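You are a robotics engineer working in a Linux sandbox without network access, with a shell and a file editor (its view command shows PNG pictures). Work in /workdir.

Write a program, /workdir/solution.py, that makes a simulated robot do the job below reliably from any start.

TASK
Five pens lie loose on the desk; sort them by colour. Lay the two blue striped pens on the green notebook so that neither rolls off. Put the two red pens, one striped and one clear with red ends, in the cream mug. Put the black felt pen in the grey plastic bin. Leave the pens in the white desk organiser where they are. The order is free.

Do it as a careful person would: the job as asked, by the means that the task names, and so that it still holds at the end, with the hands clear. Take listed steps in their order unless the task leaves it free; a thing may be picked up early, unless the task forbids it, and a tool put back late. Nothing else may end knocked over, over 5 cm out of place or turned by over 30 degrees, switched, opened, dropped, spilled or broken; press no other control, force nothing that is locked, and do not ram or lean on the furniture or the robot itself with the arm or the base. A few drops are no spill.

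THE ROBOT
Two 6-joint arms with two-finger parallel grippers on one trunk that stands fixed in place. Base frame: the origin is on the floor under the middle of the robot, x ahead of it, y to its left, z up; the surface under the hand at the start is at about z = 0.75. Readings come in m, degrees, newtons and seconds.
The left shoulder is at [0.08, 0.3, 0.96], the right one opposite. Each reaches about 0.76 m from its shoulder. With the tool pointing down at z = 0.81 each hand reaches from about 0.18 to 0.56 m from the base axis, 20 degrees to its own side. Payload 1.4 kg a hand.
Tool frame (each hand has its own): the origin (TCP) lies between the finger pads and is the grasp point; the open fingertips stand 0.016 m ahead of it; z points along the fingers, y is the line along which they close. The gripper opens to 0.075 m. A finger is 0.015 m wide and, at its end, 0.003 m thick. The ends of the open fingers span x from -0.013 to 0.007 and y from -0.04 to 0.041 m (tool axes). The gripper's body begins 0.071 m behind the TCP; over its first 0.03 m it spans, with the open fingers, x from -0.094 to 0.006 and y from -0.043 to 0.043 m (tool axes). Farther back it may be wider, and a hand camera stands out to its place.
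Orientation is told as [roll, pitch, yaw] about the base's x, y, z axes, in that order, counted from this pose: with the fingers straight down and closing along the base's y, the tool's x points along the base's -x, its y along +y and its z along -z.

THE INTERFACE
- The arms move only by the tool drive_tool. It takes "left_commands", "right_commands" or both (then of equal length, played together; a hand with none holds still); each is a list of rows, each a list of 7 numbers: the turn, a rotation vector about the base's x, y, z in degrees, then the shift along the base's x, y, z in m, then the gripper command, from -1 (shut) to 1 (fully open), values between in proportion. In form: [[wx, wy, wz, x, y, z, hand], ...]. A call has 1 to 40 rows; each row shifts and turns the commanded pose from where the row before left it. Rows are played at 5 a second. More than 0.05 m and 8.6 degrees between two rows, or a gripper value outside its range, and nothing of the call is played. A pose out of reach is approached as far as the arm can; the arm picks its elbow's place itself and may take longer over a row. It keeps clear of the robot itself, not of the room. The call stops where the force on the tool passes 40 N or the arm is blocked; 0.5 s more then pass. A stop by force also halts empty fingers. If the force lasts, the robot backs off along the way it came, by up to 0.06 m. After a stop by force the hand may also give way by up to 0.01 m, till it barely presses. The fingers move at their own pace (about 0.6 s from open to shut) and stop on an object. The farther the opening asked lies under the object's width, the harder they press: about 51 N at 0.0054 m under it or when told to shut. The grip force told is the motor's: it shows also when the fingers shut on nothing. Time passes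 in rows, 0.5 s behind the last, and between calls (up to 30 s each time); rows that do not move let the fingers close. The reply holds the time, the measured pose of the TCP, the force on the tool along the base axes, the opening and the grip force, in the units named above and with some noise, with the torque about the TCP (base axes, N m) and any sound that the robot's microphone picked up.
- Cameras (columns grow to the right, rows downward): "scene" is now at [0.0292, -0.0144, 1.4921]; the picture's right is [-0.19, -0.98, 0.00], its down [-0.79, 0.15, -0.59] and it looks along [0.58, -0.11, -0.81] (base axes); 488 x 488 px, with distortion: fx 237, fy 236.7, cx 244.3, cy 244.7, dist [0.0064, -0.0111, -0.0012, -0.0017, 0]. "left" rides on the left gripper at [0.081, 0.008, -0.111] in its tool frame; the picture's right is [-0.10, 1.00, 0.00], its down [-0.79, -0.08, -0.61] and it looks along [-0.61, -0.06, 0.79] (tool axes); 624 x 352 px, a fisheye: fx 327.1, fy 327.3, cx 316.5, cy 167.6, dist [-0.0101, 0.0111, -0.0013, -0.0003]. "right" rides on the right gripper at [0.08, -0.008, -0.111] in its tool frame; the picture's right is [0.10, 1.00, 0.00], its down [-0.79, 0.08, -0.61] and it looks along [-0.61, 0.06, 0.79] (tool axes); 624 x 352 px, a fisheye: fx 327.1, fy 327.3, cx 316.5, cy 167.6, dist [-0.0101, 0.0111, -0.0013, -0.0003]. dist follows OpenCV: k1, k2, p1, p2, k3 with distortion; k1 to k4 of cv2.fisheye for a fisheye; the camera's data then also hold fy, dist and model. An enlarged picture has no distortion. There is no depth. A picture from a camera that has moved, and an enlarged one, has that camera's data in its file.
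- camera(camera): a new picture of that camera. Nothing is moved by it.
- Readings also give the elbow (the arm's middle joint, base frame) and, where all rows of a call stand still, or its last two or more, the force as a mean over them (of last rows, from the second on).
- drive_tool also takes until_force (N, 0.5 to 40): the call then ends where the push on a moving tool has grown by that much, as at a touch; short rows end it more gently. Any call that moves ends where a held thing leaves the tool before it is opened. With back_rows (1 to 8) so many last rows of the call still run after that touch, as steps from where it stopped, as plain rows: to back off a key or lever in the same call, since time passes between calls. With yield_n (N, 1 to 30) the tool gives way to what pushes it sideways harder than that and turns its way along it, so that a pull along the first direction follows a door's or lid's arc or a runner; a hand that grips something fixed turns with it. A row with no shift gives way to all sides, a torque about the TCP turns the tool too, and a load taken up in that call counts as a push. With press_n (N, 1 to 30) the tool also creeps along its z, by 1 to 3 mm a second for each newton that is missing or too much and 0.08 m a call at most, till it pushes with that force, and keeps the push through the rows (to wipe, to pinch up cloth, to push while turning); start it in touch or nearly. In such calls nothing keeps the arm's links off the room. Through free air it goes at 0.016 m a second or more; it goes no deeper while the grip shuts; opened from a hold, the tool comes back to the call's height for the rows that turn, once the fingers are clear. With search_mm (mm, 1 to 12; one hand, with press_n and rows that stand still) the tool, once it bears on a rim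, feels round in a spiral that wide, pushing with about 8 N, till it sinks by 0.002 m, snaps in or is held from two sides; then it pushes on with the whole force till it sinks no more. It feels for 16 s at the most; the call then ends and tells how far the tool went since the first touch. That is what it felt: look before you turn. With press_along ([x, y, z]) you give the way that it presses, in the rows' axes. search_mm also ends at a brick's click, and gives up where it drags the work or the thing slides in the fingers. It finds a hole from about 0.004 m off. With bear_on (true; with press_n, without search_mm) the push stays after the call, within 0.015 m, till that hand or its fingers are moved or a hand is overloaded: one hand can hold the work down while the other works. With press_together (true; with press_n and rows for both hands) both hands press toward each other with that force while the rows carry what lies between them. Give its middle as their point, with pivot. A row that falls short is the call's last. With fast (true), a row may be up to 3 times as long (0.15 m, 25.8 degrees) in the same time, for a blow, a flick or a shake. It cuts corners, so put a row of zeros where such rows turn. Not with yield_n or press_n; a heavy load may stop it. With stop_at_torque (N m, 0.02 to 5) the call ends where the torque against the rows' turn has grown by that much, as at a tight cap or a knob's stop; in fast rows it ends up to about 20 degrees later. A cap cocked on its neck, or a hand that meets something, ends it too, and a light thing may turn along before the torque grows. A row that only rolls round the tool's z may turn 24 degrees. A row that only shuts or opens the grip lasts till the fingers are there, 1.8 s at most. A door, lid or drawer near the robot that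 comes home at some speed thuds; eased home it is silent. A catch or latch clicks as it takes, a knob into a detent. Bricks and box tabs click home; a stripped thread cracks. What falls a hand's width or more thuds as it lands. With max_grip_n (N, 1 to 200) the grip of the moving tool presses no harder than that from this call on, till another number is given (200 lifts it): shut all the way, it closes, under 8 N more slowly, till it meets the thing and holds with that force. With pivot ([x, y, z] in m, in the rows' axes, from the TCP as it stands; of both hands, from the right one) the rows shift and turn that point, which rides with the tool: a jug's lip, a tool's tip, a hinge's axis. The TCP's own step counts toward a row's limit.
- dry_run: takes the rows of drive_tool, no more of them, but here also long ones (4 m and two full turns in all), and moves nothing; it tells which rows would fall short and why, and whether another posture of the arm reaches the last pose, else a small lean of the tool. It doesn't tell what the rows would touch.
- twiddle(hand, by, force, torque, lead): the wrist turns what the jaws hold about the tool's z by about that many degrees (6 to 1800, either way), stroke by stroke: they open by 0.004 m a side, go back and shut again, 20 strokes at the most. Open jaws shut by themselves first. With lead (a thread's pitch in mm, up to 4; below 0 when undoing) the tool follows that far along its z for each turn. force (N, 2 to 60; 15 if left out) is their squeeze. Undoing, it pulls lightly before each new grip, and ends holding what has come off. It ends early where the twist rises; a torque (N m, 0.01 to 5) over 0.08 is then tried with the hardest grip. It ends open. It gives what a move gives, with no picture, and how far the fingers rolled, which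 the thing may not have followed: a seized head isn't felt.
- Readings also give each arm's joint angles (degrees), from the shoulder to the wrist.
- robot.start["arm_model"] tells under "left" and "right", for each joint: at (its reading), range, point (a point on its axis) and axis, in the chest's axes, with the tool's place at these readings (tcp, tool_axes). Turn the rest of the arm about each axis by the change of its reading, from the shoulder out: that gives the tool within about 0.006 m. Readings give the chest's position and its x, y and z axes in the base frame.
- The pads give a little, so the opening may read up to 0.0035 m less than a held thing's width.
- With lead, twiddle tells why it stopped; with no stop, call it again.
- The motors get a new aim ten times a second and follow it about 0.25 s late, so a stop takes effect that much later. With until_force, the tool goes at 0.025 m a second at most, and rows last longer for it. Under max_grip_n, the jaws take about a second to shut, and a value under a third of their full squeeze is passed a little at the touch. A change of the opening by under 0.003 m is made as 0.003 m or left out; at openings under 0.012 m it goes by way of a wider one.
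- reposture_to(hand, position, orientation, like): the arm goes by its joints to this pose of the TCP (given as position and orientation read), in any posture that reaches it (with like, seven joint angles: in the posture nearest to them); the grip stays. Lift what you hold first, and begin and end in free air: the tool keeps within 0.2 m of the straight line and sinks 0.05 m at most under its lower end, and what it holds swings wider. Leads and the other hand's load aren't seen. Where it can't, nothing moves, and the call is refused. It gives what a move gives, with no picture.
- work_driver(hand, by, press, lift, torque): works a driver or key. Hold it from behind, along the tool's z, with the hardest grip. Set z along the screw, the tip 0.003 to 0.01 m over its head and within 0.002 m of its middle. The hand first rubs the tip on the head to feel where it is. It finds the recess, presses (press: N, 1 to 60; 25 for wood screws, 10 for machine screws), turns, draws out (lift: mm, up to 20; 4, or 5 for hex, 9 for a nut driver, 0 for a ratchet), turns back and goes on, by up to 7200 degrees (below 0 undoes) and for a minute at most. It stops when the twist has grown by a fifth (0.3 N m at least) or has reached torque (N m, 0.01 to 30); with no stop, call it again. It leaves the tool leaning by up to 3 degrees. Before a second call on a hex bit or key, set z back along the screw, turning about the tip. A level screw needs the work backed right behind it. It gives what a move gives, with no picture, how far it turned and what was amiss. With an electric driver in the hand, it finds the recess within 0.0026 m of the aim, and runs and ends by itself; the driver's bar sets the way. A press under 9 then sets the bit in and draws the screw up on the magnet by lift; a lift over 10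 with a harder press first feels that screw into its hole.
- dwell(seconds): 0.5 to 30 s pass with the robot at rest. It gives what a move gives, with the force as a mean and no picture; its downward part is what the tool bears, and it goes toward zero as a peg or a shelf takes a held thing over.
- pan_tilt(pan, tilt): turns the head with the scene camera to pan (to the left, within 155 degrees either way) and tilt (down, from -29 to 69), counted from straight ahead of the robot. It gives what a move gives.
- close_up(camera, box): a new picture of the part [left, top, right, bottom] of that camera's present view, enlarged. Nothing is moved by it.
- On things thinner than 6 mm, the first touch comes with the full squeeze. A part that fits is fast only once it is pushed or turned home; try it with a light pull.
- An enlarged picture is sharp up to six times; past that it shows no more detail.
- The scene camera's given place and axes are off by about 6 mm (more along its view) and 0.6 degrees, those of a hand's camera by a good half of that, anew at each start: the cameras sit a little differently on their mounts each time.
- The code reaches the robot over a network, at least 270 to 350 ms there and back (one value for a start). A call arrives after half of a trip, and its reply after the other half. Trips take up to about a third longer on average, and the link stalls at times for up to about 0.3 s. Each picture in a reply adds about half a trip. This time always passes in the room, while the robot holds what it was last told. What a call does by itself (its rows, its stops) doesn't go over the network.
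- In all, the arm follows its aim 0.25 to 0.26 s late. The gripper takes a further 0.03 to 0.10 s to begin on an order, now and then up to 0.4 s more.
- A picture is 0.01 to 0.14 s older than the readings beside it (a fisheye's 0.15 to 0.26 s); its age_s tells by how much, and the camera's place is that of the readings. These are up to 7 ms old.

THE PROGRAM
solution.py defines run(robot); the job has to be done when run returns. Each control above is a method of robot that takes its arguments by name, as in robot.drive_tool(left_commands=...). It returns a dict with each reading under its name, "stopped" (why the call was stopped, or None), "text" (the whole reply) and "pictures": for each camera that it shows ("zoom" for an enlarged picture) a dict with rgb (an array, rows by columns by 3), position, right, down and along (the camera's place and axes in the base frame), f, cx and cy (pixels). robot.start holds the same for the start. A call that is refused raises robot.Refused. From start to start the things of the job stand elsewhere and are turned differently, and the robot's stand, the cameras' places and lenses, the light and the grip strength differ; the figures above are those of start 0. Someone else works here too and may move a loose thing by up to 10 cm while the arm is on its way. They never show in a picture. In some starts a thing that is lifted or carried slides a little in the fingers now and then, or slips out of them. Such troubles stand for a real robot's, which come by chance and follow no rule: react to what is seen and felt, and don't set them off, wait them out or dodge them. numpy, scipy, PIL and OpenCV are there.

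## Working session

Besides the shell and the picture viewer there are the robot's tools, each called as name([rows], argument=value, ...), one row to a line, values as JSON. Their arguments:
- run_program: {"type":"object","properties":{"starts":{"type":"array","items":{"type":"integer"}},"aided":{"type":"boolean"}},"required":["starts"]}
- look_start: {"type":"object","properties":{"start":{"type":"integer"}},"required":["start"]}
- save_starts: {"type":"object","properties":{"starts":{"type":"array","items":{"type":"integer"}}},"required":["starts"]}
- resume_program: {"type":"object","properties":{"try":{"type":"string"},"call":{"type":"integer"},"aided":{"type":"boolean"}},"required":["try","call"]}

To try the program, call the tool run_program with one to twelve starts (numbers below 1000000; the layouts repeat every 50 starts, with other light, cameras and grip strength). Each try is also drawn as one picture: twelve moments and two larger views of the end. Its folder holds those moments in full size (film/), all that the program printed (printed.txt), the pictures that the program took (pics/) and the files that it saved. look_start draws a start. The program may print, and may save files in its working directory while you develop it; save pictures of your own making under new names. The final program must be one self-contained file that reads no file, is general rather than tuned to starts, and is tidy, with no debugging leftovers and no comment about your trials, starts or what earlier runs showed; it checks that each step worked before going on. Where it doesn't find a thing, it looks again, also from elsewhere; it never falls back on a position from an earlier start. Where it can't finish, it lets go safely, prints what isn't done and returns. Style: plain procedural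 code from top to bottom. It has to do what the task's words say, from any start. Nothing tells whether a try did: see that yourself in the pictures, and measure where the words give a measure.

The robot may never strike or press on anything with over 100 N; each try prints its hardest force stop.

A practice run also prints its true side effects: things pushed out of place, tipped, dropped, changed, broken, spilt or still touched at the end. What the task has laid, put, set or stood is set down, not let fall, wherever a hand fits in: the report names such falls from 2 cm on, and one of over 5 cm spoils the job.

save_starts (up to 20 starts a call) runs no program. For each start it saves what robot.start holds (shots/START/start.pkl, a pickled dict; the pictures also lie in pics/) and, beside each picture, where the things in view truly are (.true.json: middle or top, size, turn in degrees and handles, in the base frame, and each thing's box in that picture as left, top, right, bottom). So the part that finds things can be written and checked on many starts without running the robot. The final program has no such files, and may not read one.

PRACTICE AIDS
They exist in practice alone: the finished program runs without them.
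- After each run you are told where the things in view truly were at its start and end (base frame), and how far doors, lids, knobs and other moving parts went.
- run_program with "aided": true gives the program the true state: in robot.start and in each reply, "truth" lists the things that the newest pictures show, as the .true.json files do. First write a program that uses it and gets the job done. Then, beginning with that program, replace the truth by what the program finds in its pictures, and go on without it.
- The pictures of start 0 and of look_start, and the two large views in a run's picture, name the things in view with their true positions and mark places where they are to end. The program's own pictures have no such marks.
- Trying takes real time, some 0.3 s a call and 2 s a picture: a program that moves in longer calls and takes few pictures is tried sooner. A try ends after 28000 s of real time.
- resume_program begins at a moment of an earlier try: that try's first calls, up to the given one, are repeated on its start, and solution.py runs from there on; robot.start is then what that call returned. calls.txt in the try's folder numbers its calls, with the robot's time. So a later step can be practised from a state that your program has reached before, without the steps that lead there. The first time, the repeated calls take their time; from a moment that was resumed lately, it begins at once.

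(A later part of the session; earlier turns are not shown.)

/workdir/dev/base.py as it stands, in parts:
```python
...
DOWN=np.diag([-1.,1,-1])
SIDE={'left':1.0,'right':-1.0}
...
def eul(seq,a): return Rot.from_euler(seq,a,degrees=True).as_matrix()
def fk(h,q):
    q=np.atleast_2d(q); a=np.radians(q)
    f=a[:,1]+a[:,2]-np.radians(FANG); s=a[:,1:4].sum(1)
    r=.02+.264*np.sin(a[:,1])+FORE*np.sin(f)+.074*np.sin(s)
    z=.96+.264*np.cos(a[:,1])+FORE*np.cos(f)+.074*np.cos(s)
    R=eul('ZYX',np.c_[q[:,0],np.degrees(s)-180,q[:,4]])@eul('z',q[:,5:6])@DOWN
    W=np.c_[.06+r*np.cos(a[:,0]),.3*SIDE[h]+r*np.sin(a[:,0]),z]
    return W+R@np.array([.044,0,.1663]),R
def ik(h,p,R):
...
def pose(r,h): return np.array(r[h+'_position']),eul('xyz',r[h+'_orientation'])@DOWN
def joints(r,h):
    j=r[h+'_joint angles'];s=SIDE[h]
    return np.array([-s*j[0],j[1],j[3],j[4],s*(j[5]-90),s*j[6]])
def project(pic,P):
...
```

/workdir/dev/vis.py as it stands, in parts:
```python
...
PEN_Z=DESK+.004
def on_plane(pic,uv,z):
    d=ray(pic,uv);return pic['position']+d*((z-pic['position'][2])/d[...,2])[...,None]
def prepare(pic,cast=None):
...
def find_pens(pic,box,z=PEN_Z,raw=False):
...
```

View /workdir/dev/a.png

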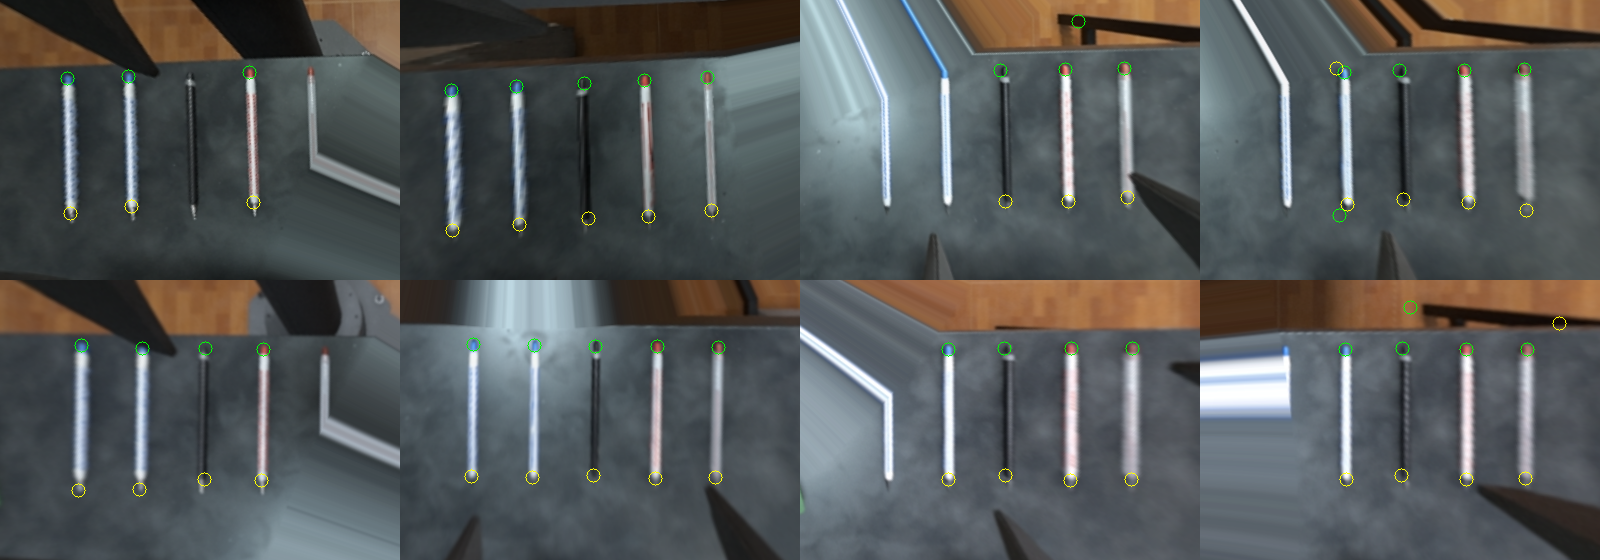

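```bash
cd /workdir/dev; cat > t2.py <<'EOF'
from vis import *
OUT=[]
for s in (1,2,12,17):
    L=pickle.load(open(f'../runs/003_start{s}/log.pkl','rb'))
    pens=sorted([np.array(t['centre']) for t in L[0][2] if 'pen' in t['name']],key=lambda c:-c[1]);m=pens[2]
    for h,pic,r in L[6:]:
        prepare(pic);f=find_pens(pic,(m[0]-.14,m[0]+.14,m[1]-.2,m[1]+.2))
        f=[p for p in f if p['axis'][0]>.98 and p['drop']>.15 and p['colour']!='black']
        X=[];U=[]
        for col,idx in(('red',(0,1)),('blue',(3,4))):
            g=sorted([p for p in f if p['colour']==col],key=lambda p:-p['centre'][1])
            for k,p in enumerate(g):
                i=idx[k] if len(g)==2 else min(idx,key=lambda i:abs(pens[i][1]-p['centre'][1]))
                X+=[[pens[i]+[-.068,0,0],pens[i]+[.0615,0,0]]];U+=[[project(pic,p['cap']),project(pic,p['end'])]]
        if len(X)>=3: OUT.append((s,h,{k:v for k,v in pic.items() if k not in('rgb','log')},r,np.array(X),np.array(U)))
pickle.dump(OUT,open('cal.pkl','wb'));print(len(OUT))
EOF
python3 t2.py; cat > t4.py <<'EOF'
from vis import *
from scipy.optimize import least_squares
np.set_printoptions(precision=1,suppress=True,linewidth=200)
def moved(pic,p,R,p2,R2,c=np.zeros(6)):
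    dR=R2@R.T;o=dict(pic)
    o['position']=p2+dR@(pic['position']-p)+R2@c[:3]/1000
    dR=Rot.from_rotvec(R2@c[3:],degrees=True).as_matrix()@dR
    for k in('right','down','along'):o[k]=dR@pic[k]
    return o
def res(pic,X,U):
    e=(on_plane(pic,U,PEN_Z)-X)[...,:2]*1000;e[:,1,0]*=.15;e[:,0,0]*=.5;return e.ravel()
OUT=pickle.load(open('cal.pkl','rb'))
for s in(1,2,12,17):
  for h in SIDE:
    D=[o for o in OUT if o[:2]==(s,h)]
    def f(x):
        out=[]
        for _,_,pic,r,X,U in D:
            p,R=pose(r,h);q=ik(h,p,R)[0][0];p2,R2=fk(h,q+x[:6])
            out.append(res(moved(pic,p,R,p2[0],R2[0],x[6:12]),X,U))
        return np.r_[np.concatenate(out),x[6:9]/4,x[9:12]/.6]
    o=least_squares(f,np.zeros(12),loss='soft_l1',f_scale=1)
    p,R=pose(D[0][3],h);p2,R2=fk(h,ik(h,p,R)[0][0]+o.x[:6])
    print(s,h,len(D),'raw',np.median(np.abs(f(np.zeros(12)))).round(1),'fit med/p90',np.percentile(np.abs(o.fun),[50,90]).round(2),'dq',o.x[:6],'cam',o.x[6:],'dp',(p2[0]-p)*1000)
EOF
python3 t4.py
```

```text
87
1 left 14 raw 2.8 fit med/p90 [0.6 2. ] dq [ 1.5 -1.   1.3  0.1 -1.6 -3.2] cam [-4.4 -2.3  0.6 -0.5  1.1  0.1] dp [-0.3  6.8 -1. ]
1 right 9 raw 1.8 fit med/p90 [0.3 1. ] dq [-0.6 -0.4  1.3 -1.   0.6 -0.5] cam [ 1.4 -4.   0.3 -0.1 -0.2  0.1] dp [-1.1 -1.5 -3. ]
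2 left 10 raw 5.1 fit med/p90 [0.3 0.9] dq [-1.7  0.2 -0.5 -1.3  3.3 -1.6] cam [ 0.6  2.   1.3  0.3 -0.4 -0.1] dp [ 6.9 -4.6 -0.1]
2 right 9 raw 2.5 fit med/p90 [0.4 1.1] dq [-0.8 -0.4  1.4 -0.1 -0.5  1.1] cam [-4.  -2.7 -3.3 -0.1  0.1  0.1] dp [-1.6 -6.7 -6.3]
12 left 11 raw 1.9 fit med/p90 [0.4 1.2] dq [ 0.4  0.1  0.   0.  -0.1  0.3] cam [-3.7  0.7  8.2 -0.  -0.4 -0. ] dp [ 0.8  3.  -0.9]
12 right 8 raw 1.5 fit med/p90 [0.3 1. ] dq [-0.5  0.4  0.2 -0.2  0.1  0.5] cam [ 2.4  0.8 -2.7  0.6 -0.2 -0. ] dp [ 2.  -3.  -3.6]
17 left 14 raw 3.0 fit med/p90 [0.6 1.8] dq [ 0.9 -0.5  0.6  0.4 -0.7 -3.3] cam [-4.5 -2.3  0.1  0.   1.   0.1] dp [-0.2  4.8  0.3]
17 right 12 raw 2.9 fit med/p90 [0.4 1.1] dq [-1.2  0.1  1.1  0.1  0.6 -0.5] cam [-1.9 -1.9 -4.8  0.3 -0.3  0.1] dp [-0.4 -6.6 -5.7]
```

```bash
cd /workdir/dev; cat > t5.py <<'EOF'
from vis import *
from scipy.optimize import least_squares
def fixcam(pic,x):
    o=dict(pic);dR=Rot.from_rotvec(x[3:],degrees=True).as_matrix();o['position']=pic['position']+x[:3]/1000
    for k in('right','down','along'):o[k]=dR@pic[k]
    return o
def calib(L):
    pens=sorted([np.array(t['centre']) for t in L[0][2] if 'pen' in t['name']],key=lambda c:-c[1]);m=pens[2]
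    pic=prepare(L[5][1],prepare(L[1][1])['cast']);f=sorted([p for p in find_pens(pic,(m[0]-.1,m[0]+.1,m[1]-.2,m[1]+.2)) if p['mark']>.36],key=lambda p:-p['centre'][1])
    X=np.array([[c+[-.068,0,0],c+[.0615,0,0]] for c in pens]);U=project(pic,np.array([[p['cap'],p['end']] for p in f]))
    return least_squares(lambda x:np.r_[(on_plane(fixcam(pic,x),U,PEN_Z)-X).ravel()*2000,x[:3]/6,x[3:]/.6],np.zeros(6)).x
if __name__=='__main__':
  ims=[]
  for s in(1,12,17,2):
    L=pickle.load(open(f'../runs/003_start{s}/log.pkl','rb'));x=calib(L);print(x.round(1))
    pic=fixcam(L[1 if s==12 else 3][1],x)
    b=[t for t in L[0][2] if t['name']=='parts bin'][0];R=eul('z',b['yaw']-90);c=np.array([*b['centre'][:2],.75])
    u0=project(pic,c+[0,0,.06]);K=(2.9 if s==12 else 1.9)
    im=cv2.warpAffine(pic['rgb'][:,:,::-1],np.array([[K,0,240-K*u0[0]],[0,K,240-K*u0[1]]]),(480,480),flags=cv2.INTER_CUBIC)
    im=np.clip(im*1.4,0,255).astype(np.uint8)
    for sx in(-1,1):
      for sy in(-1,1):
        for z in(0,.065,.125):
            u=(project(pic,c+R@[sx*.1175,sy*.075,z])-u0)*K+240;cv2.circle(im,tuple(np.rint(u).astype(int)),2,(0,0,255) if z>.1 else (0,255,255) if z else (0,255,0),-1)
    ims.append(im)
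  cv2.imwrite('a.png',np.hstack(ims))
EOF
python3 t5.py
```

```text
[-4.4  7.1 -0.4  0.9 -0.6 -0.2]
[ 1.9 -0.7 -7.1  0.4 -0.2  0.3]
[-0.3 -4.5 -7.7 -0.8 -0.4 -0.7]
[-3.4 -0.5 -0.2  0.1 -0.5 -0.1]
```

View /workdir/dev/a.png

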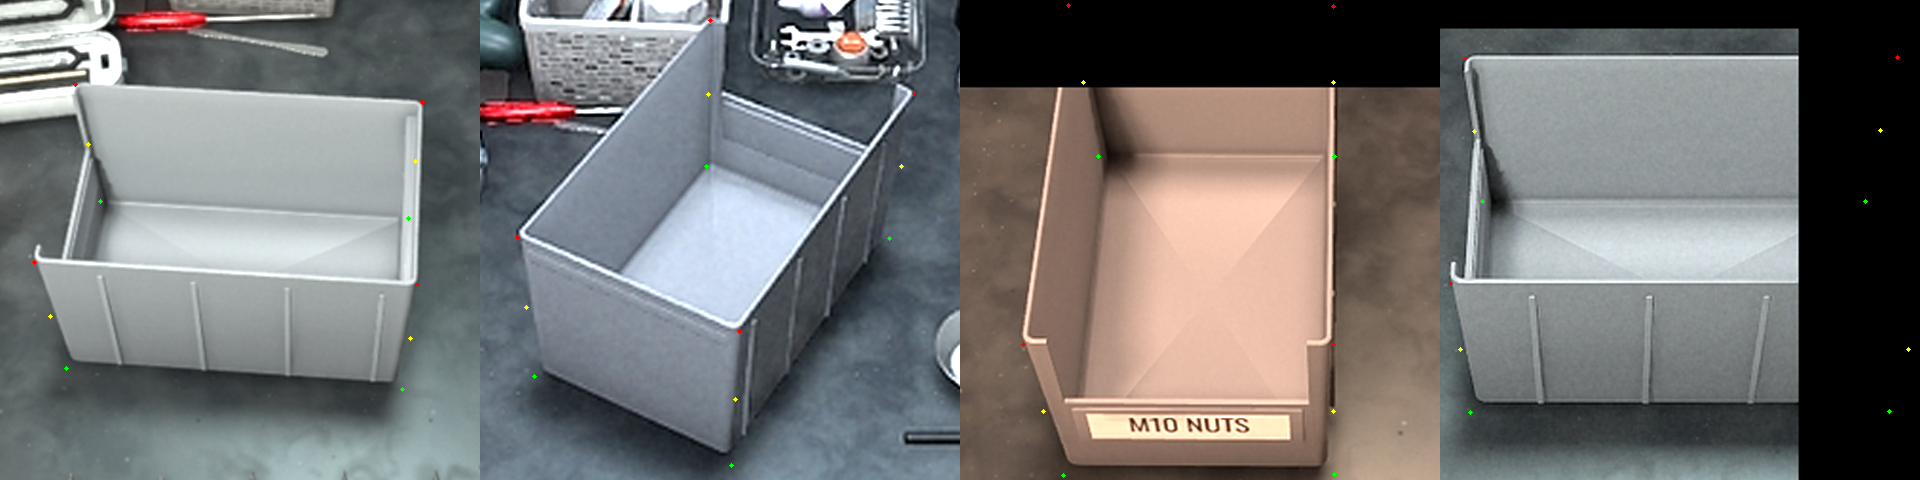

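```bash
cd /workdir/dev; cat > geo.py <<'EOF'
from vis import *
def beads(a,b,n):
    return np.linspace(a,b,n)/1000
FINGER=np.vstack([beads([-7,1,12,4],[1,1,12,4],2),beads([-14,2,0,5],[1,2,0,5],2),beads([-24,4,-14,6],[-1,4,-14,6],3),
    beads([-38,6,-29,8],[-4,6,-29,8],4),beads([-53,9,-44,11],[-8,9,-44,11],4),beads([-70,12,-62,15],[-12,12,-62,15],4)])
BODY=np.vstack([beads([-80,-35,-84,15],[-80,35,-84,15],5),beads([-8,-35,-84,15],[-8,35,-84,15],5),beads([-44,-28,-88,22],[-44,28,-88,22],3),
    beads([-44,0,-105,33],[-44,0,-180,36],4),beads([-5,0,-135,9],[65,0,-125,9],5),[[.088,0,-.12,.026]]])
WRIST=np.vstack([beads([65,0,0,42],[55,0,40,36],2),beads([0,0,74,42],[30,0,60,36],2)])
def arm_spheres(h,q,gap):
    q=np.atleast_2d(q);p,R=fk(h,q);a=np.radians(q)
    f=FINGER+[0,gap/2,0,0];tool=np.vstack([f,f*[1,-1,1,1],BODY])
    W=p-R@np.array([.044,0,.1663]);L=eul('ZY',np.c_[q[:,0],q[:,1:4].sum(1)-180])
    r=.02+.264*np.sin(a[:,1]);E=np.c_[.06+r*np.cos(a[:,0]),.3*SIDE[h]+r*np.sin(a[:,0]),.96+.264*np.cos(a[:,1])]
    F=eul('ZY',np.c_[q[:,0],q[:,1:3].sum(1)-90]);fore=beads([0,0,45,55],[210,0,60,38],6)
    at=lambda o,M,b:o[:,None]+b[:,:3]@M.transpose(0,2,1)
    return np.concatenate([at(p,R,tool),at(W,L,WRIST),at(E,F,fore)],1),np.r_[tool[:,3],WRIST[:,3],fore[:,3]]
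EOF
python3 -c "
from geo import *
L=pickle.load(open('../runs/002_start0/log.pkl','rb'));ims=[]
for i,(t,r,c) in enumerate(L):
    if t=='go':g=r
    if (t=='zoom' and i>14) or (t=='right' and len(ims)==3):
        pic=r['pictures'][t];C,rad=arm_spheres('left',joints(g,'left'),.075)
        u0=project(pic,C[50:62].mean(0));K=1.5 if t=='zoom' else 2.2
        im=cv2.warpAffine(pic['rgb'][:,:,::-1],np.array([[K,0,240-K*u0[0]],[0,K,240-K*u0[1]]]),(480,480),flags=cv2.INTER_CUBIC)
        im=(255*(im/255)**.6).astype(np.uint8);m=np.zeros((480,480),np.uint8)
        for c_,r_ in zip(C,rad):
            u=(project(pic,c_)-u0)*K+240;cv2.circle(m,tuple(np.rint(u).astype(int)),int(round(K*pic['f']*r_/((c_-pic['position'])@pic['along']))),1,-1)
        im[cv2.morphologyEx(m,cv2.MORPH_GRADIENT,np.ones((2,2)))>0]=(0,0,255);ims.append(im)
cv2.imwrite('a.png',np.hstack(ims))
"
```

```text
<string>:8: RuntimeWarning: Mean of empty slice.
numpy/_core/_methods.py:136: RuntimeWarning: invalid value encountered in divide
  ret = um.true_divide(
Traceback (most recent call last):
  File "<string>", line 9, in <module>
    im=cv2.warpAffine(pic['rgb'][:,:,::-1],np.array([[K,0,240-K*u0[0]],[0,K,240-K*u0[1]]]),(480,480),flags=cv2.INTER_CUBIC)
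                                           ~~~~~~~~^^^^^^^^^^^^^^^^^^^^^^^^^^^^^^^^^^^^^^^
ValueError: setting an array element with a sequence. The requested array has an inhomogeneous shape after 2 dimensions. The detected shape was (2, 3) + inhomogeneous part.
```

View /workdir/dev/a.png

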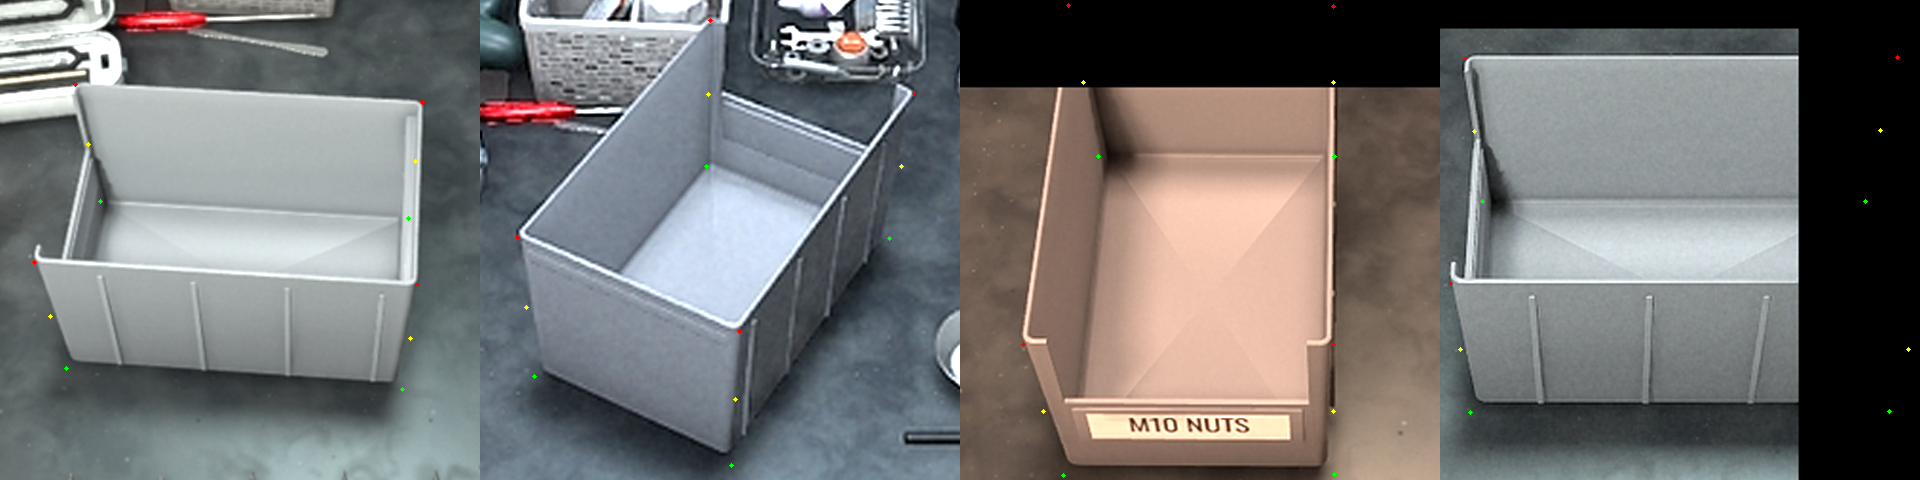

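```bash
cd /workdir/dev; cat > t6.py <<'EOF'
from geo import *
L=pickle.load(open('../runs/002_start0/log.pkl','rb'));ims=[]
for i,(t,r,c) in enumerate(L):
    if t=='go':g=r
    if (t=='zoom' and i>14) or (t=='right' and len(ims)==3):
        pic=r['pictures'][t];C,rad=arm_spheres('left',joints(g,'left'),.075);C=C[0]
        u0=project(pic,C[50:54].mean(0));K=1.5 if t=='zoom' else 2.2
        im=cv2.warpAffine(pic['rgb'][:,:,::-1],np.array([[K,0,240-K*u0[0]],[0,K,220-K*u0[1]]]),(440,440),flags=cv2.INTER_CUBIC)
        im=(255*(im/255)**.6).astype(np.uint8);m=np.zeros((440,440),np.uint8)
        for c_,r_ in zip(C,rad):
            u=(project(pic,c_)-u0)*K+[240,220];cv2.circle(m,tuple(np.rint(u).astype(int)),int(round(K*pic['f']*r_/((c_-pic['position'])@pic['along']))),1,-1)
        im[cv2.morphologyEx(m,cv2.MORPH_GRADIENT,np.ones((2,2)))>0]=(0,0,255);ims.append(im)
cv2.imwrite('a.png',np.hstack(ims))
EOF
python3 t6.py
```

```text
(no output)
```

View /workdir/dev/a.png

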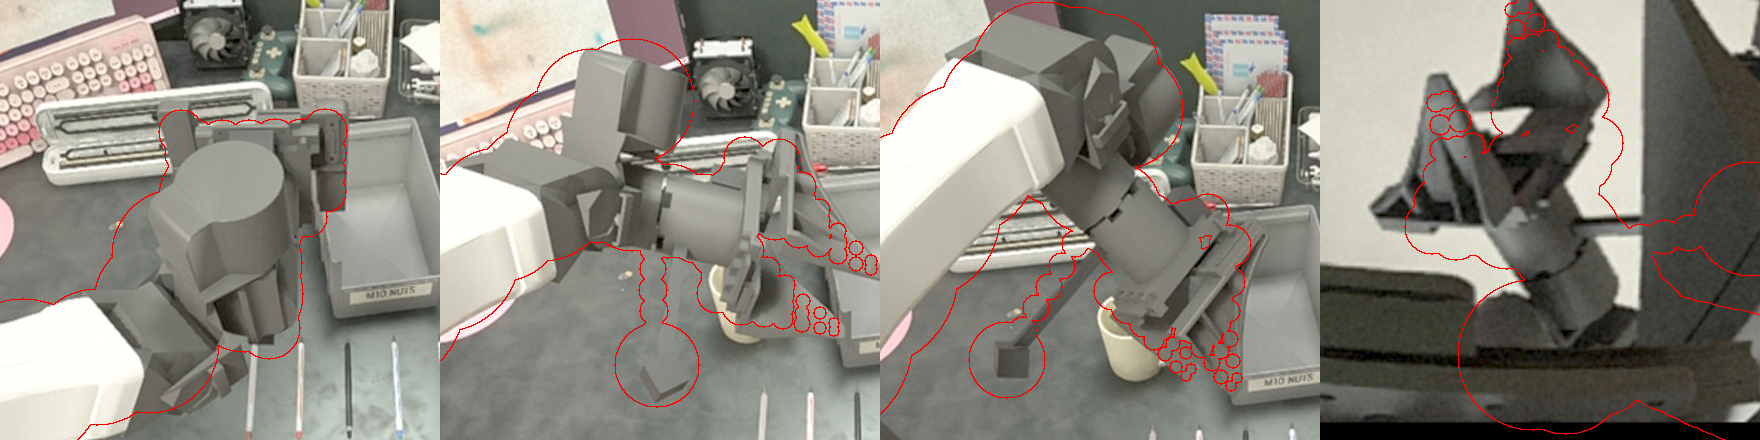

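```bash
cd /workdir/dev; python3 - <<'EOF'
s=open('geo.py').read()
s=s.replace("beads([-5,0,-135,9],[65,0,-125,9],5),[[.088,0,-.12,.026]]","beads([-5,0,-122,9],[60,0,-118,10],4),[[.085,0,-.115,.023]]")
s=s.replace("beads([0,0,74,42],[30,0,60,36],2)]","beads([0,0,74,42],[-36,0,0,22],3)]")
open('geo.py','w').write(s)
EOF
cat > plan.py <<'EOF'
from geo import *
import json
PINCH=np.array([0,0,.012])
BIN_WALLS=np.array([[0,.0715,.1175,.0035,.125],[-.1125,0,.005,.075,.125],[.1135,0,.004,.075,.072],[.114,.067,.0035,.008,.125]])
def local(P,thing):
    return (P-thing['centre'])@eul('z',thing['yaw'])
def gap_to_things(P,world):
    L=local(P,world['bin']);u,v,z=L[...,0],np.abs(L[...,1]),L[...,2];d=np.full(u.shape,9.)
    for cu,cv,hu,hv,top in BIN_WALLS:
        d=np.minimum(d,np.maximum(np.abs(u-cu)-hu,0)**2+np.maximum(np.abs(v-cv)-hv,0)**2+np.maximum(z-top,0)**2)
    L=local(P,world['mug']);u,v=L[...,0],L[...,1]
    d=np.minimum(d,np.maximum(np.abs(np.hypot(u,v)-.0365)-.0025,0)**2+np.maximum(z-.095,0)**2)
    d=np.minimum(d,np.maximum(np.abs(u-.058)-.019,0)**2+np.maximum(np.abs(v)-.007,0)**2+np.maximum(z-.085,0)**2)
    return np.sqrt(d)
def grasp_pose(centre,yaw,s,t):
    R=eul('ZY',np.c_[yaw+0*t,-t])@DOWN;a=np.radians(yaw)+0*t
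    return centre-s[:,None]*np.c_[np.cos(a),np.sin(a),0*a]-R@PINCH,R
def pen_in_tool(s,t):
    a=np.radians(t);e=np.c_[-np.cos(a),0*a,np.sin(a)]
    return PINCH+(s[:,None]+np.linspace(-.071,.071,15))[...,None]*e[:,None]
def short(x,want):return np.maximum(1-x/want,0)**2
def pose_cost(h,p,R,gap,world,want,pen=None,info=None):
    q,m=ik(h,p,R);C,r=arm_spheres(h,q,gap)
    g=gap_to_things(C,world)-r;low=(C[...,2]-r-DESK)[:,38:].min(1)
    cost=short(g.min(1),want)*100+short(g,want).mean(1)*100+short(low,.012)*100+np.minimum(short(m,7)*100,300-m*5*(m<0))
    gp=None
    if pen is not None:
        gp=(gap_to_things(p[:,None]+pen@R.transpose(0,2,1),world)-.004).min(1);cost+=short(gp,want)*100
    if info is not None:info.append((g.min(1)[0]*1000,m[0],0 if gp is None else gp[0]*1000))
    return cost
def search(cost,lo,hi,n=1200,rounds=14,seed=0):
    rng=np.random.default_rng(seed);lo=np.array(lo,float);hi=np.array(hi,float)
    X=rng.uniform(lo,hi,(n,len(lo)));c=cost(X)
    for k in range(rounds):
        i=np.argsort(c)[:max(12,60-4*k)];X,c=X[i],c[i];m=n//4
        a,b,d=rng.integers(len(X),size=(3,m))
        Y=np.clip(X[a]+rng.uniform(0,.7,(m,1))*(X[b]-X[d])+rng.normal(size=(m,len(lo)))*(hi-lo)*.06*.8**k,lo,hi)
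        X=np.vstack([X,Y]);c=np.r_[c,cost(Y)]
    return X[c.argmin()],c.min()
def drop_cost(h,pen,goal,world,X,info=None):
    s,t=X[:,0],X[:,1];p,R=grasp_pose(pen['centre'],pen['yaw'],s,t)
    cost=pose_cost(h,p,R,.04,world,.02,info=info)+pose_cost(h,p-.06*R[:,:,2],R,.04,world,.02)+(t/30)**2+(s/.05)**2*2
    held=pen_in_tool(s,t);c=world[goal]['centre']
    az=np.degrees(np.arctan2(c[1]-.3*SIDE[h],c[0]-.06))
    R=eul('ZYX',np.c_[az+0*s,-X[:,5],X[:,6]])@eul('z',X[:,7:8])@DOWN
    B=held@R.transpose(0,2,1);floor=.008 if goal=='mug' else .006
    p=c+np.c_[X[:,2:4]-B[:,7,:2],floor+X[:,4]-B[...,2].min(1)]
    fall=p[:,2]+B[:,7,2]-DESK-floor-(.06 if goal=='mug' else 0)
    cost+=fall*500+X[:,4]*300+20*R[:,2,1]**2
    for up in(0,.04,.08,.14):cost+=pose_cost(h,p+[0,0,up],R,.02,world,.02,held,info if up==0 else None)*(1 if up==0 else .5)
    if info is not None:info.append((fall[0]*1000,np.degrees(np.arcsin(abs(B[0,0,2]-B[0,-1,2])/.142)),np.degrees(np.arcsin(R[0,2,1]))))
    return cost
def truth_world(i):
    T=json.load(open(f'../shots/{i}/pics/000_scene.true.json'))['things']+json.load(open(f'../shots/{i}/pics/000_left.true.json'))['things'];g=lambda n:[t for t in T if t['name']==n][0]
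    m=g('mug');a=np.radians(m['yaw']);b=g('parts bin');n=g('notebook');f=np.array(g('felt pen')['centre'])
    return dict(mug=dict(centre=np.array([m['centre'][0]-.019*np.cos(a),m['centre'][1]-.019*np.sin(a),DESK]),yaw=m['yaw']),bin=dict(centre=np.array([*b['centre'][:2],DESK]),yaw=b['yaw']-90),
      notebook=dict(centre=np.array([*n['centre'][:2],DESK]),yaw=n['yaw']-90),pens=[dict(centre=f+[0,dy,0],yaw=0.) for dy in(.12,.06,0,-.06,-.12)])
if __name__=='__main__':
  np.set_printoptions(precision=0,suppress=True,linewidth=220)
  for i in range(20):
    w=truth_world(i);t0=time.time();out=''
    for k,goal in((1,'mug'),(2,'bin')):
        res=[]
        for h in(['left'] if goal=='mug' else SIDE):
            e=.03 if goal=='mug' else .1
            x,c=search(lambda X:drop_cost(h,w['pens'][k],goal,w,X),[-.048,-20,-e,-e,0,-25,-70,-115],[.052,40,e,e,.04,100,70,115]);res.append((c,h,x))
        c,h,x=min(res,key=lambda r:r[0]);info=[];drop_cost(h,w['pens'][k],goal,w,x[None],info)
        f=lambda v:' '.join(f'{a:.0f}' for a in v)
        out+=f"| {goal} {h[0]} c={c:.0f} s,t={x[0]*1000:.0f},{x[1]:.0f} dz={x[4]*1000:.0f} o={f(x[5:])} clr={info[0][0]:.0f},{info[1][0]:.0f},{info[1][2]:.0f} fall,inc,roll={f(info[2])} "
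    print(i,out,round(time.time()-t0))
EOF
python3 plan.py
```

```text
0 | mug l c=15 s,t=44,37 dz=8 o=27 37 -115 clr=114,20,19 fall,inc,roll=17 76 11 | bin r c=16 s,t=34,33 dz=8 o=44 11 -18 clr=98,20,20 fall,inc,roll=17 7 20  1
1 | mug l c=28 s,t=32,32 dz=25 o=36 -56 115 clr=146,22,20 fall,inc,roll=34 75 -15 | bin l c=3 s,t=18,20 dz=0 o=26 -9 -62 clr=105,20,22 fall,inc,roll=0 0 19  1
2 | mug l c=8 s,t=51,29 dz=0 o=27 46 -115 clr=149,19,20 fall,inc,roll=9 77 8 | bin l c=12 s,t=-35,6 dz=1 o=22 3 -68 clr=20,18,17 fall,inc,roll=1 0 21  1
3 | mug l c=6 s,t=-42,0 dz=0 o=77 -19 -4 clr=23,22,20 fall,inc,roll=9 77 -0 | bin r c=8 s,t=-11,16 dz=2 o=35 10 -52 clr=55,25,23 fall,inc,roll=3 0 33  1
4 | mug l c=20 s,t=-25,1 dz=19 o=76 -49 -13 clr=35,22,19 fall,inc,roll=28 79 2 | bin r c=2 s,t=18,-1 dz=0 o=12 11 -50 clr=64,21,39 fall,inc,roll=0 0 16  1
5 | mug l c=16 s,t=49,34 dz=10 o=26 -45 108 clr=134,28,20 fall,inc,roll=19 76 -13 | bin l c=16 s,t=10,10 dz=2 o=34 -1 19 clr=53,19,21 fall,inc,roll=29 22 -11  1
6 | mug l c=23 s,t=-32,13 dz=22 o=84 2 -3 clr=20,28,18 fall,inc,roll=29 71 3 | bin l c=2 s,t=-15,8 dz=0 o=19 -3 -77 clr=20,20,28 fall,inc,roll=0 0 18  1
7 | mug l c=14 s,t=-35,1 dz=10 o=77 46 9 clr=26,28,21 fall,inc,roll=20 80 0 | bin l c=2 s,t=12,17 dz=0 o=23 -2 41 clr=47,20,28 fall,inc,roll=0 0 -16  1
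8 | mug l c=8 s,t=-40,13 dz=3 o=89 -15 1 clr=20,20,19 fall,inc,roll=12 77 -1 | bin l c=2 s,t=16,9 dz=0 o=17 -5 -75 clr=53,21,37 fall,inc,roll=0 0 15  1
9 | mug l c=17 s,t=-24,7 dz=15 o=80 -41 -7 clr=27,20,19 fall,inc,roll=24 75 1 | bin l c=1 s,t=-5,1 dz=0 o=15 1 -83 clr=21,19,22 fall,inc,roll=0 0 15  1
10 | mug l c=19 s,t=44,26 dz=15 o=30 50 -115 clr=147,23,20 fall,inc,roll=24 77 10 | bin r c=4 s,t=2,20 dz=1 o=25 -8 -62 clr=70,19,26 fall,inc,roll=1 0 18  1
11 | mug l c=16 s,t=-44,-3 dz=12 o=71 49 12 clr=26,33,20 fall,inc,roll=22 80 3 | bin l c=12 s,t=18,34 dz=11 o=36 9 39 clr=134,28,24 fall,inc,roll=11 0 -15  1
12 | mug l c=8 s,t=43,39 dz=0 o=23 -38 115 clr=209,21,20 fall,inc,roll=10 80 -7 | bin r c=1 s,t=18,28 dz=0 o=24 -16 -44 clr=146,22,48 fall,inc,roll=0 0 6  1
13 | mug l c=19 s,t=37,32 dz=16 o=17 -41 112 clr=187,28,20 fall,inc,roll=25 76 -2 | bin r c=8 s,t=-8,6 dz=4 o=24 15 -51 clr=107,24,22 fall,inc,roll=5 0 28  1
14 | mug l c=7 s,t=-45,13 dz=0 o=91 -55 0 clr=19,22,20 fall,inc,roll=9 77 0 | bin l c=2 s,t=-3,1 dz=0 o=19 2 -79 clr=25,20,22 fall,inc,roll=0 0 19  1
15 | mug l c=15 s,t=-31,14 dz=12 o=89 -28 -1 clr=20,21,19 fall,inc,roll=21 75 1 | bin r c=7 s,t=-7,20 dz=3 o=33 10 -43 clr=41,30,38 fall,inc,roll=3 0 28  1
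16 | mug l c=8 s,t=-48,-2 dz=1 o=83 60 9 clr=20,28,19 fall,inc,roll=12 87 -3 | bin l c=2 s,t=-0,23 dz=0 o=28 -2 35 clr=55,20,22 fall,inc,roll=0 0 -17  1
17 | mug l c=15 s,t=52,30 dz=7 o=32 -49 115 clr=102,20,19 fall,inc,roll=16 77 -12 | bin l c=5 s,t=43,30 dz=0 o=35 -4 30 clr=92,20,21 fall,inc,roll=0 0 -20  1
18 | mug l c=21 s,t=49,33 dz=17 o=21 41 -115 clr=161,33,20 fall,inc,roll=26 77 4 | bin l c=3 s,t=9,14 dz=0 o=24 -1 -60 clr=79,21,27 fall,inc,roll=0 0 20  1
19 | mug l c=22 s,t=-24,17 dz=21 o=89 -62 -4 clr=20,20,19 fall,inc,roll=29 73 3 | bin l c=15 s,t=49,11 dz=12 o=22 -10 36 clr=82,19,25 fall,inc,roll=14 1 -21  1
```

```bash
cd /workdir/dev; python3 - <<'EOF'
s=open('plan.py').read()
a=s.index('def search');b=s.index('def drop_cost')
s=s[:a]+'''def search(cost,lo,hi,n=240,rounds=90,seed=0):
    rng=np.random.default_rng(seed);lo=np.array(lo,float);hi=np.array(hi,float)
    X=rng.uniform(lo,hi,(8*n,len(lo)));c=cost(X);i=rng.permutation(np.argsort(c)[:n]);X,c=X[i],c[i]
    tribe=np.arange(n)//30*30
    for k in range(rounds):
        best=tribe+np.argsort(c.reshape(-1,30),axis=1)[tribe//30,rng.integers(5,size=n)]
        a,b=tribe+rng.integers(30,size=(2,n));F=rng.uniform(.4,.9,(n,1))
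        Y=np.where(rng.random(X.shape)<.9,X+F*(X[best]-X+X[a]-X[b]),X)
        Y=np.where(Y<lo,(X+lo)/2,np.where(Y>hi,(X+hi)/2,Y));d=cost(Y);X[d<c]=Y[d<c];c=np.minimum(c,d)
    return X[c.argmin()],c.min()
'''+s[b:]
s=s.replace("    cost+=fall*500","    L=np.abs(local(p[:,None]+B,world[goal]))\n    if goal=='bin':cost+=2e4*np.maximum(L[...,:2]-[.1,.06],0).max((1,2))\n    cost+=fall*500")
open('plan.py','w').write(s)
EOF
python3 plan.py
```

```text
0 | mug l c=26 s,t=-19,19 dz=25 o=89 19 0 clr=19,20,18 fall,inc,roll=31 69 0 | bin r c=3 s,t=19,33 dz=0 o=34 4 -11 clr=82,19,20 fall,inc,roll=0 0 9  5
1 | mug l c=6 s,t=-36,1 dz=0 o=78 -25 -5 clr=20,20,20 fall,inc,roll=9 78 0 | bin l c=2 s,t=16,10 dz=0 o=19 -1 -65 clr=80,19,20 fall,inc,roll=0 0 17  5
2 | mug l c=6 s,t=-39,9 dz=0 o=85 12 1 clr=20,20,20 fall,inc,roll=9 77 0 | bin l c=2 s,t=15,27 dz=0 o=27 -12 -48 clr=110,19,20 fall,inc,roll=0 0 12  6
3 | mug l c=6 s,t=-34,-1 dz=0 o=78 -10 -2 clr=26,20,20 fall,inc,roll=10 79 -0 | bin r c=27 s,t=-7,-7 dz=1 o=34 -17 -24 clr=20,18,20 fall,inc,roll=50 45 0  5
4 | mug l c=6 s,t=-37,-0 dz=0 o=76 -27 -7 clr=24,20,20 fall,inc,roll=9 77 0 | bin l c=28 s,t=-30,0 dz=0 o=49 5 4 clr=20,19,20 fall,inc,roll=54 49 0  5
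5 | mug l c=9 s,t=47,36 dz=0 o=20 -43 114 clr=136,24,23 fall,inc,roll=10 82 -3 | bin l c=2 s,t=13,28 dz=0 o=29 3 23 clr=90,18,20 fall,inc,roll=0 0 -9  5
6 | mug l c=12 s,t=-36,14 dz=6 o=88 47 1 clr=19,20,19 fall,inc,roll=15 75 -0 | bin l c=17 s,t=-4,26 dz=3 o=38 -32 -42 clr=68,18,22 fall,inc,roll=29 21 6  5
7 | mug l c=6 s,t=-37,-0 dz=0 o=75 27 7 clr=25,20,20 fall,inc,roll=9 77 0 | bin r c=41 s,t=-3,10 dz=23 o=43 -5 -7 clr=19,17,20 fall,inc,roll=62 33 1  5
8 | mug l c=7 s,t=-42,13 dz=0 o=89 -21 -0 clr=19,19,19 fall,inc,roll=9 76 -0 | bin r c=14 s,t=1,31 dz=0 o=44 25 31 clr=81,17,20 fall,inc,roll=21 18 -6  5
9 | mug l c=6 s,t=-42,13 dz=0 o=89 34 1 clr=19,20,19 fall,inc,roll=9 76 -0 | bin l c=20 s,t=-12,20 dz=0 o=46 -29 -41 clr=53,19,19 fall,inc,roll=36 30 13  5
10 | mug l c=6 s,t=-37,-1 dz=0 o=71 45 14 clr=33,20,20 fall,inc,roll=9 77 -0 | bin r c=5 s,t=25,28 dz=0 o=31 -10 -45 clr=106,18,25 fall,inc,roll=2 1 15  5
11 | mug l c=6 s,t=-37,-0 dz=0 o=75 -30 -8 clr=33,20,20 fall,inc,roll=9 77 0 | bin r c=6 s,t=17,35 dz=0 o=39 -2 -4 clr=136,18,24 fall,inc,roll=4 3 1  6
12 | mug l c=6 s,t=-33,-1 dz=0 o=78 -10 -2 clr=51,20,20 fall,inc,roll=10 79 0 | bin l c=35 s,t=-48,1 dz=0 o=68 -3 -1 clr=27,19,30 fall,inc,roll=65 67 -0  5
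13 | mug l c=6 s,t=-37,-1 dz=0 o=77 6 2 clr=50,20,20 fall,inc,roll=9 77 -0 | bin r c=27 s,t=-30,-4 dz=0 o=41 -11 -8 clr=52,19,20 fall,inc,roll=52 47 -3  6
14 | mug l c=6 s,t=-41,12 dz=0 o=88 -42 -1 clr=20,20,20 fall,inc,roll=9 77 0 | bin r c=18 s,t=-7,24 dz=0 o=45 27 36 clr=72,18,20 fall,inc,roll=32 27 -9  5
15 | mug l c=13 s,t=-33,14 dz=9 o=89 30 1 clr=19,20,19 fall,inc,roll=17 75 0 | bin r c=33 s,t=13,-3 dz=15 o=28 -15 -33 clr=20,18,20 fall,inc,roll=54 34 4  5
16 | mug l c=6 s,t=-34,-1 dz=0 o=77 10 2 clr=23,20,20 fall,inc,roll=10 78 0 | bin r c=5 s,t=16,38 dz=0 o=38 1 -10 clr=100,18,21 fall,inc,roll=1 1 7  6
17 | mug l c=8 s,t=48,31 dz=0 o=27 43 -115 clr=100,20,20 fall,inc,roll=9 77 9 | bin l c=2 s,t=15,21 dz=0 o=18 9 23 clr=47,18,21 fall,inc,roll=0 0 1  5
18 | mug l c=6 s,t=-36,3 dz=0 o=80 -12 -2 clr=20,20,20 fall,inc,roll=9 78 0 | bin r c=2 s,t=16,26 dz=0 o=26 13 52 clr=109,19,20 fall,inc,roll=0 0 -13  5
19 | mug l c=20 s,t=-25,17 dz=18 o=89 -29 -1 clr=19,20,18 fall,inc,roll=25 72 0 | bin r c=8 s,t=13,33 dz=0 o=41 -4 -19 clr=87,18,20 fall,inc,roll=9 7 9  5
```

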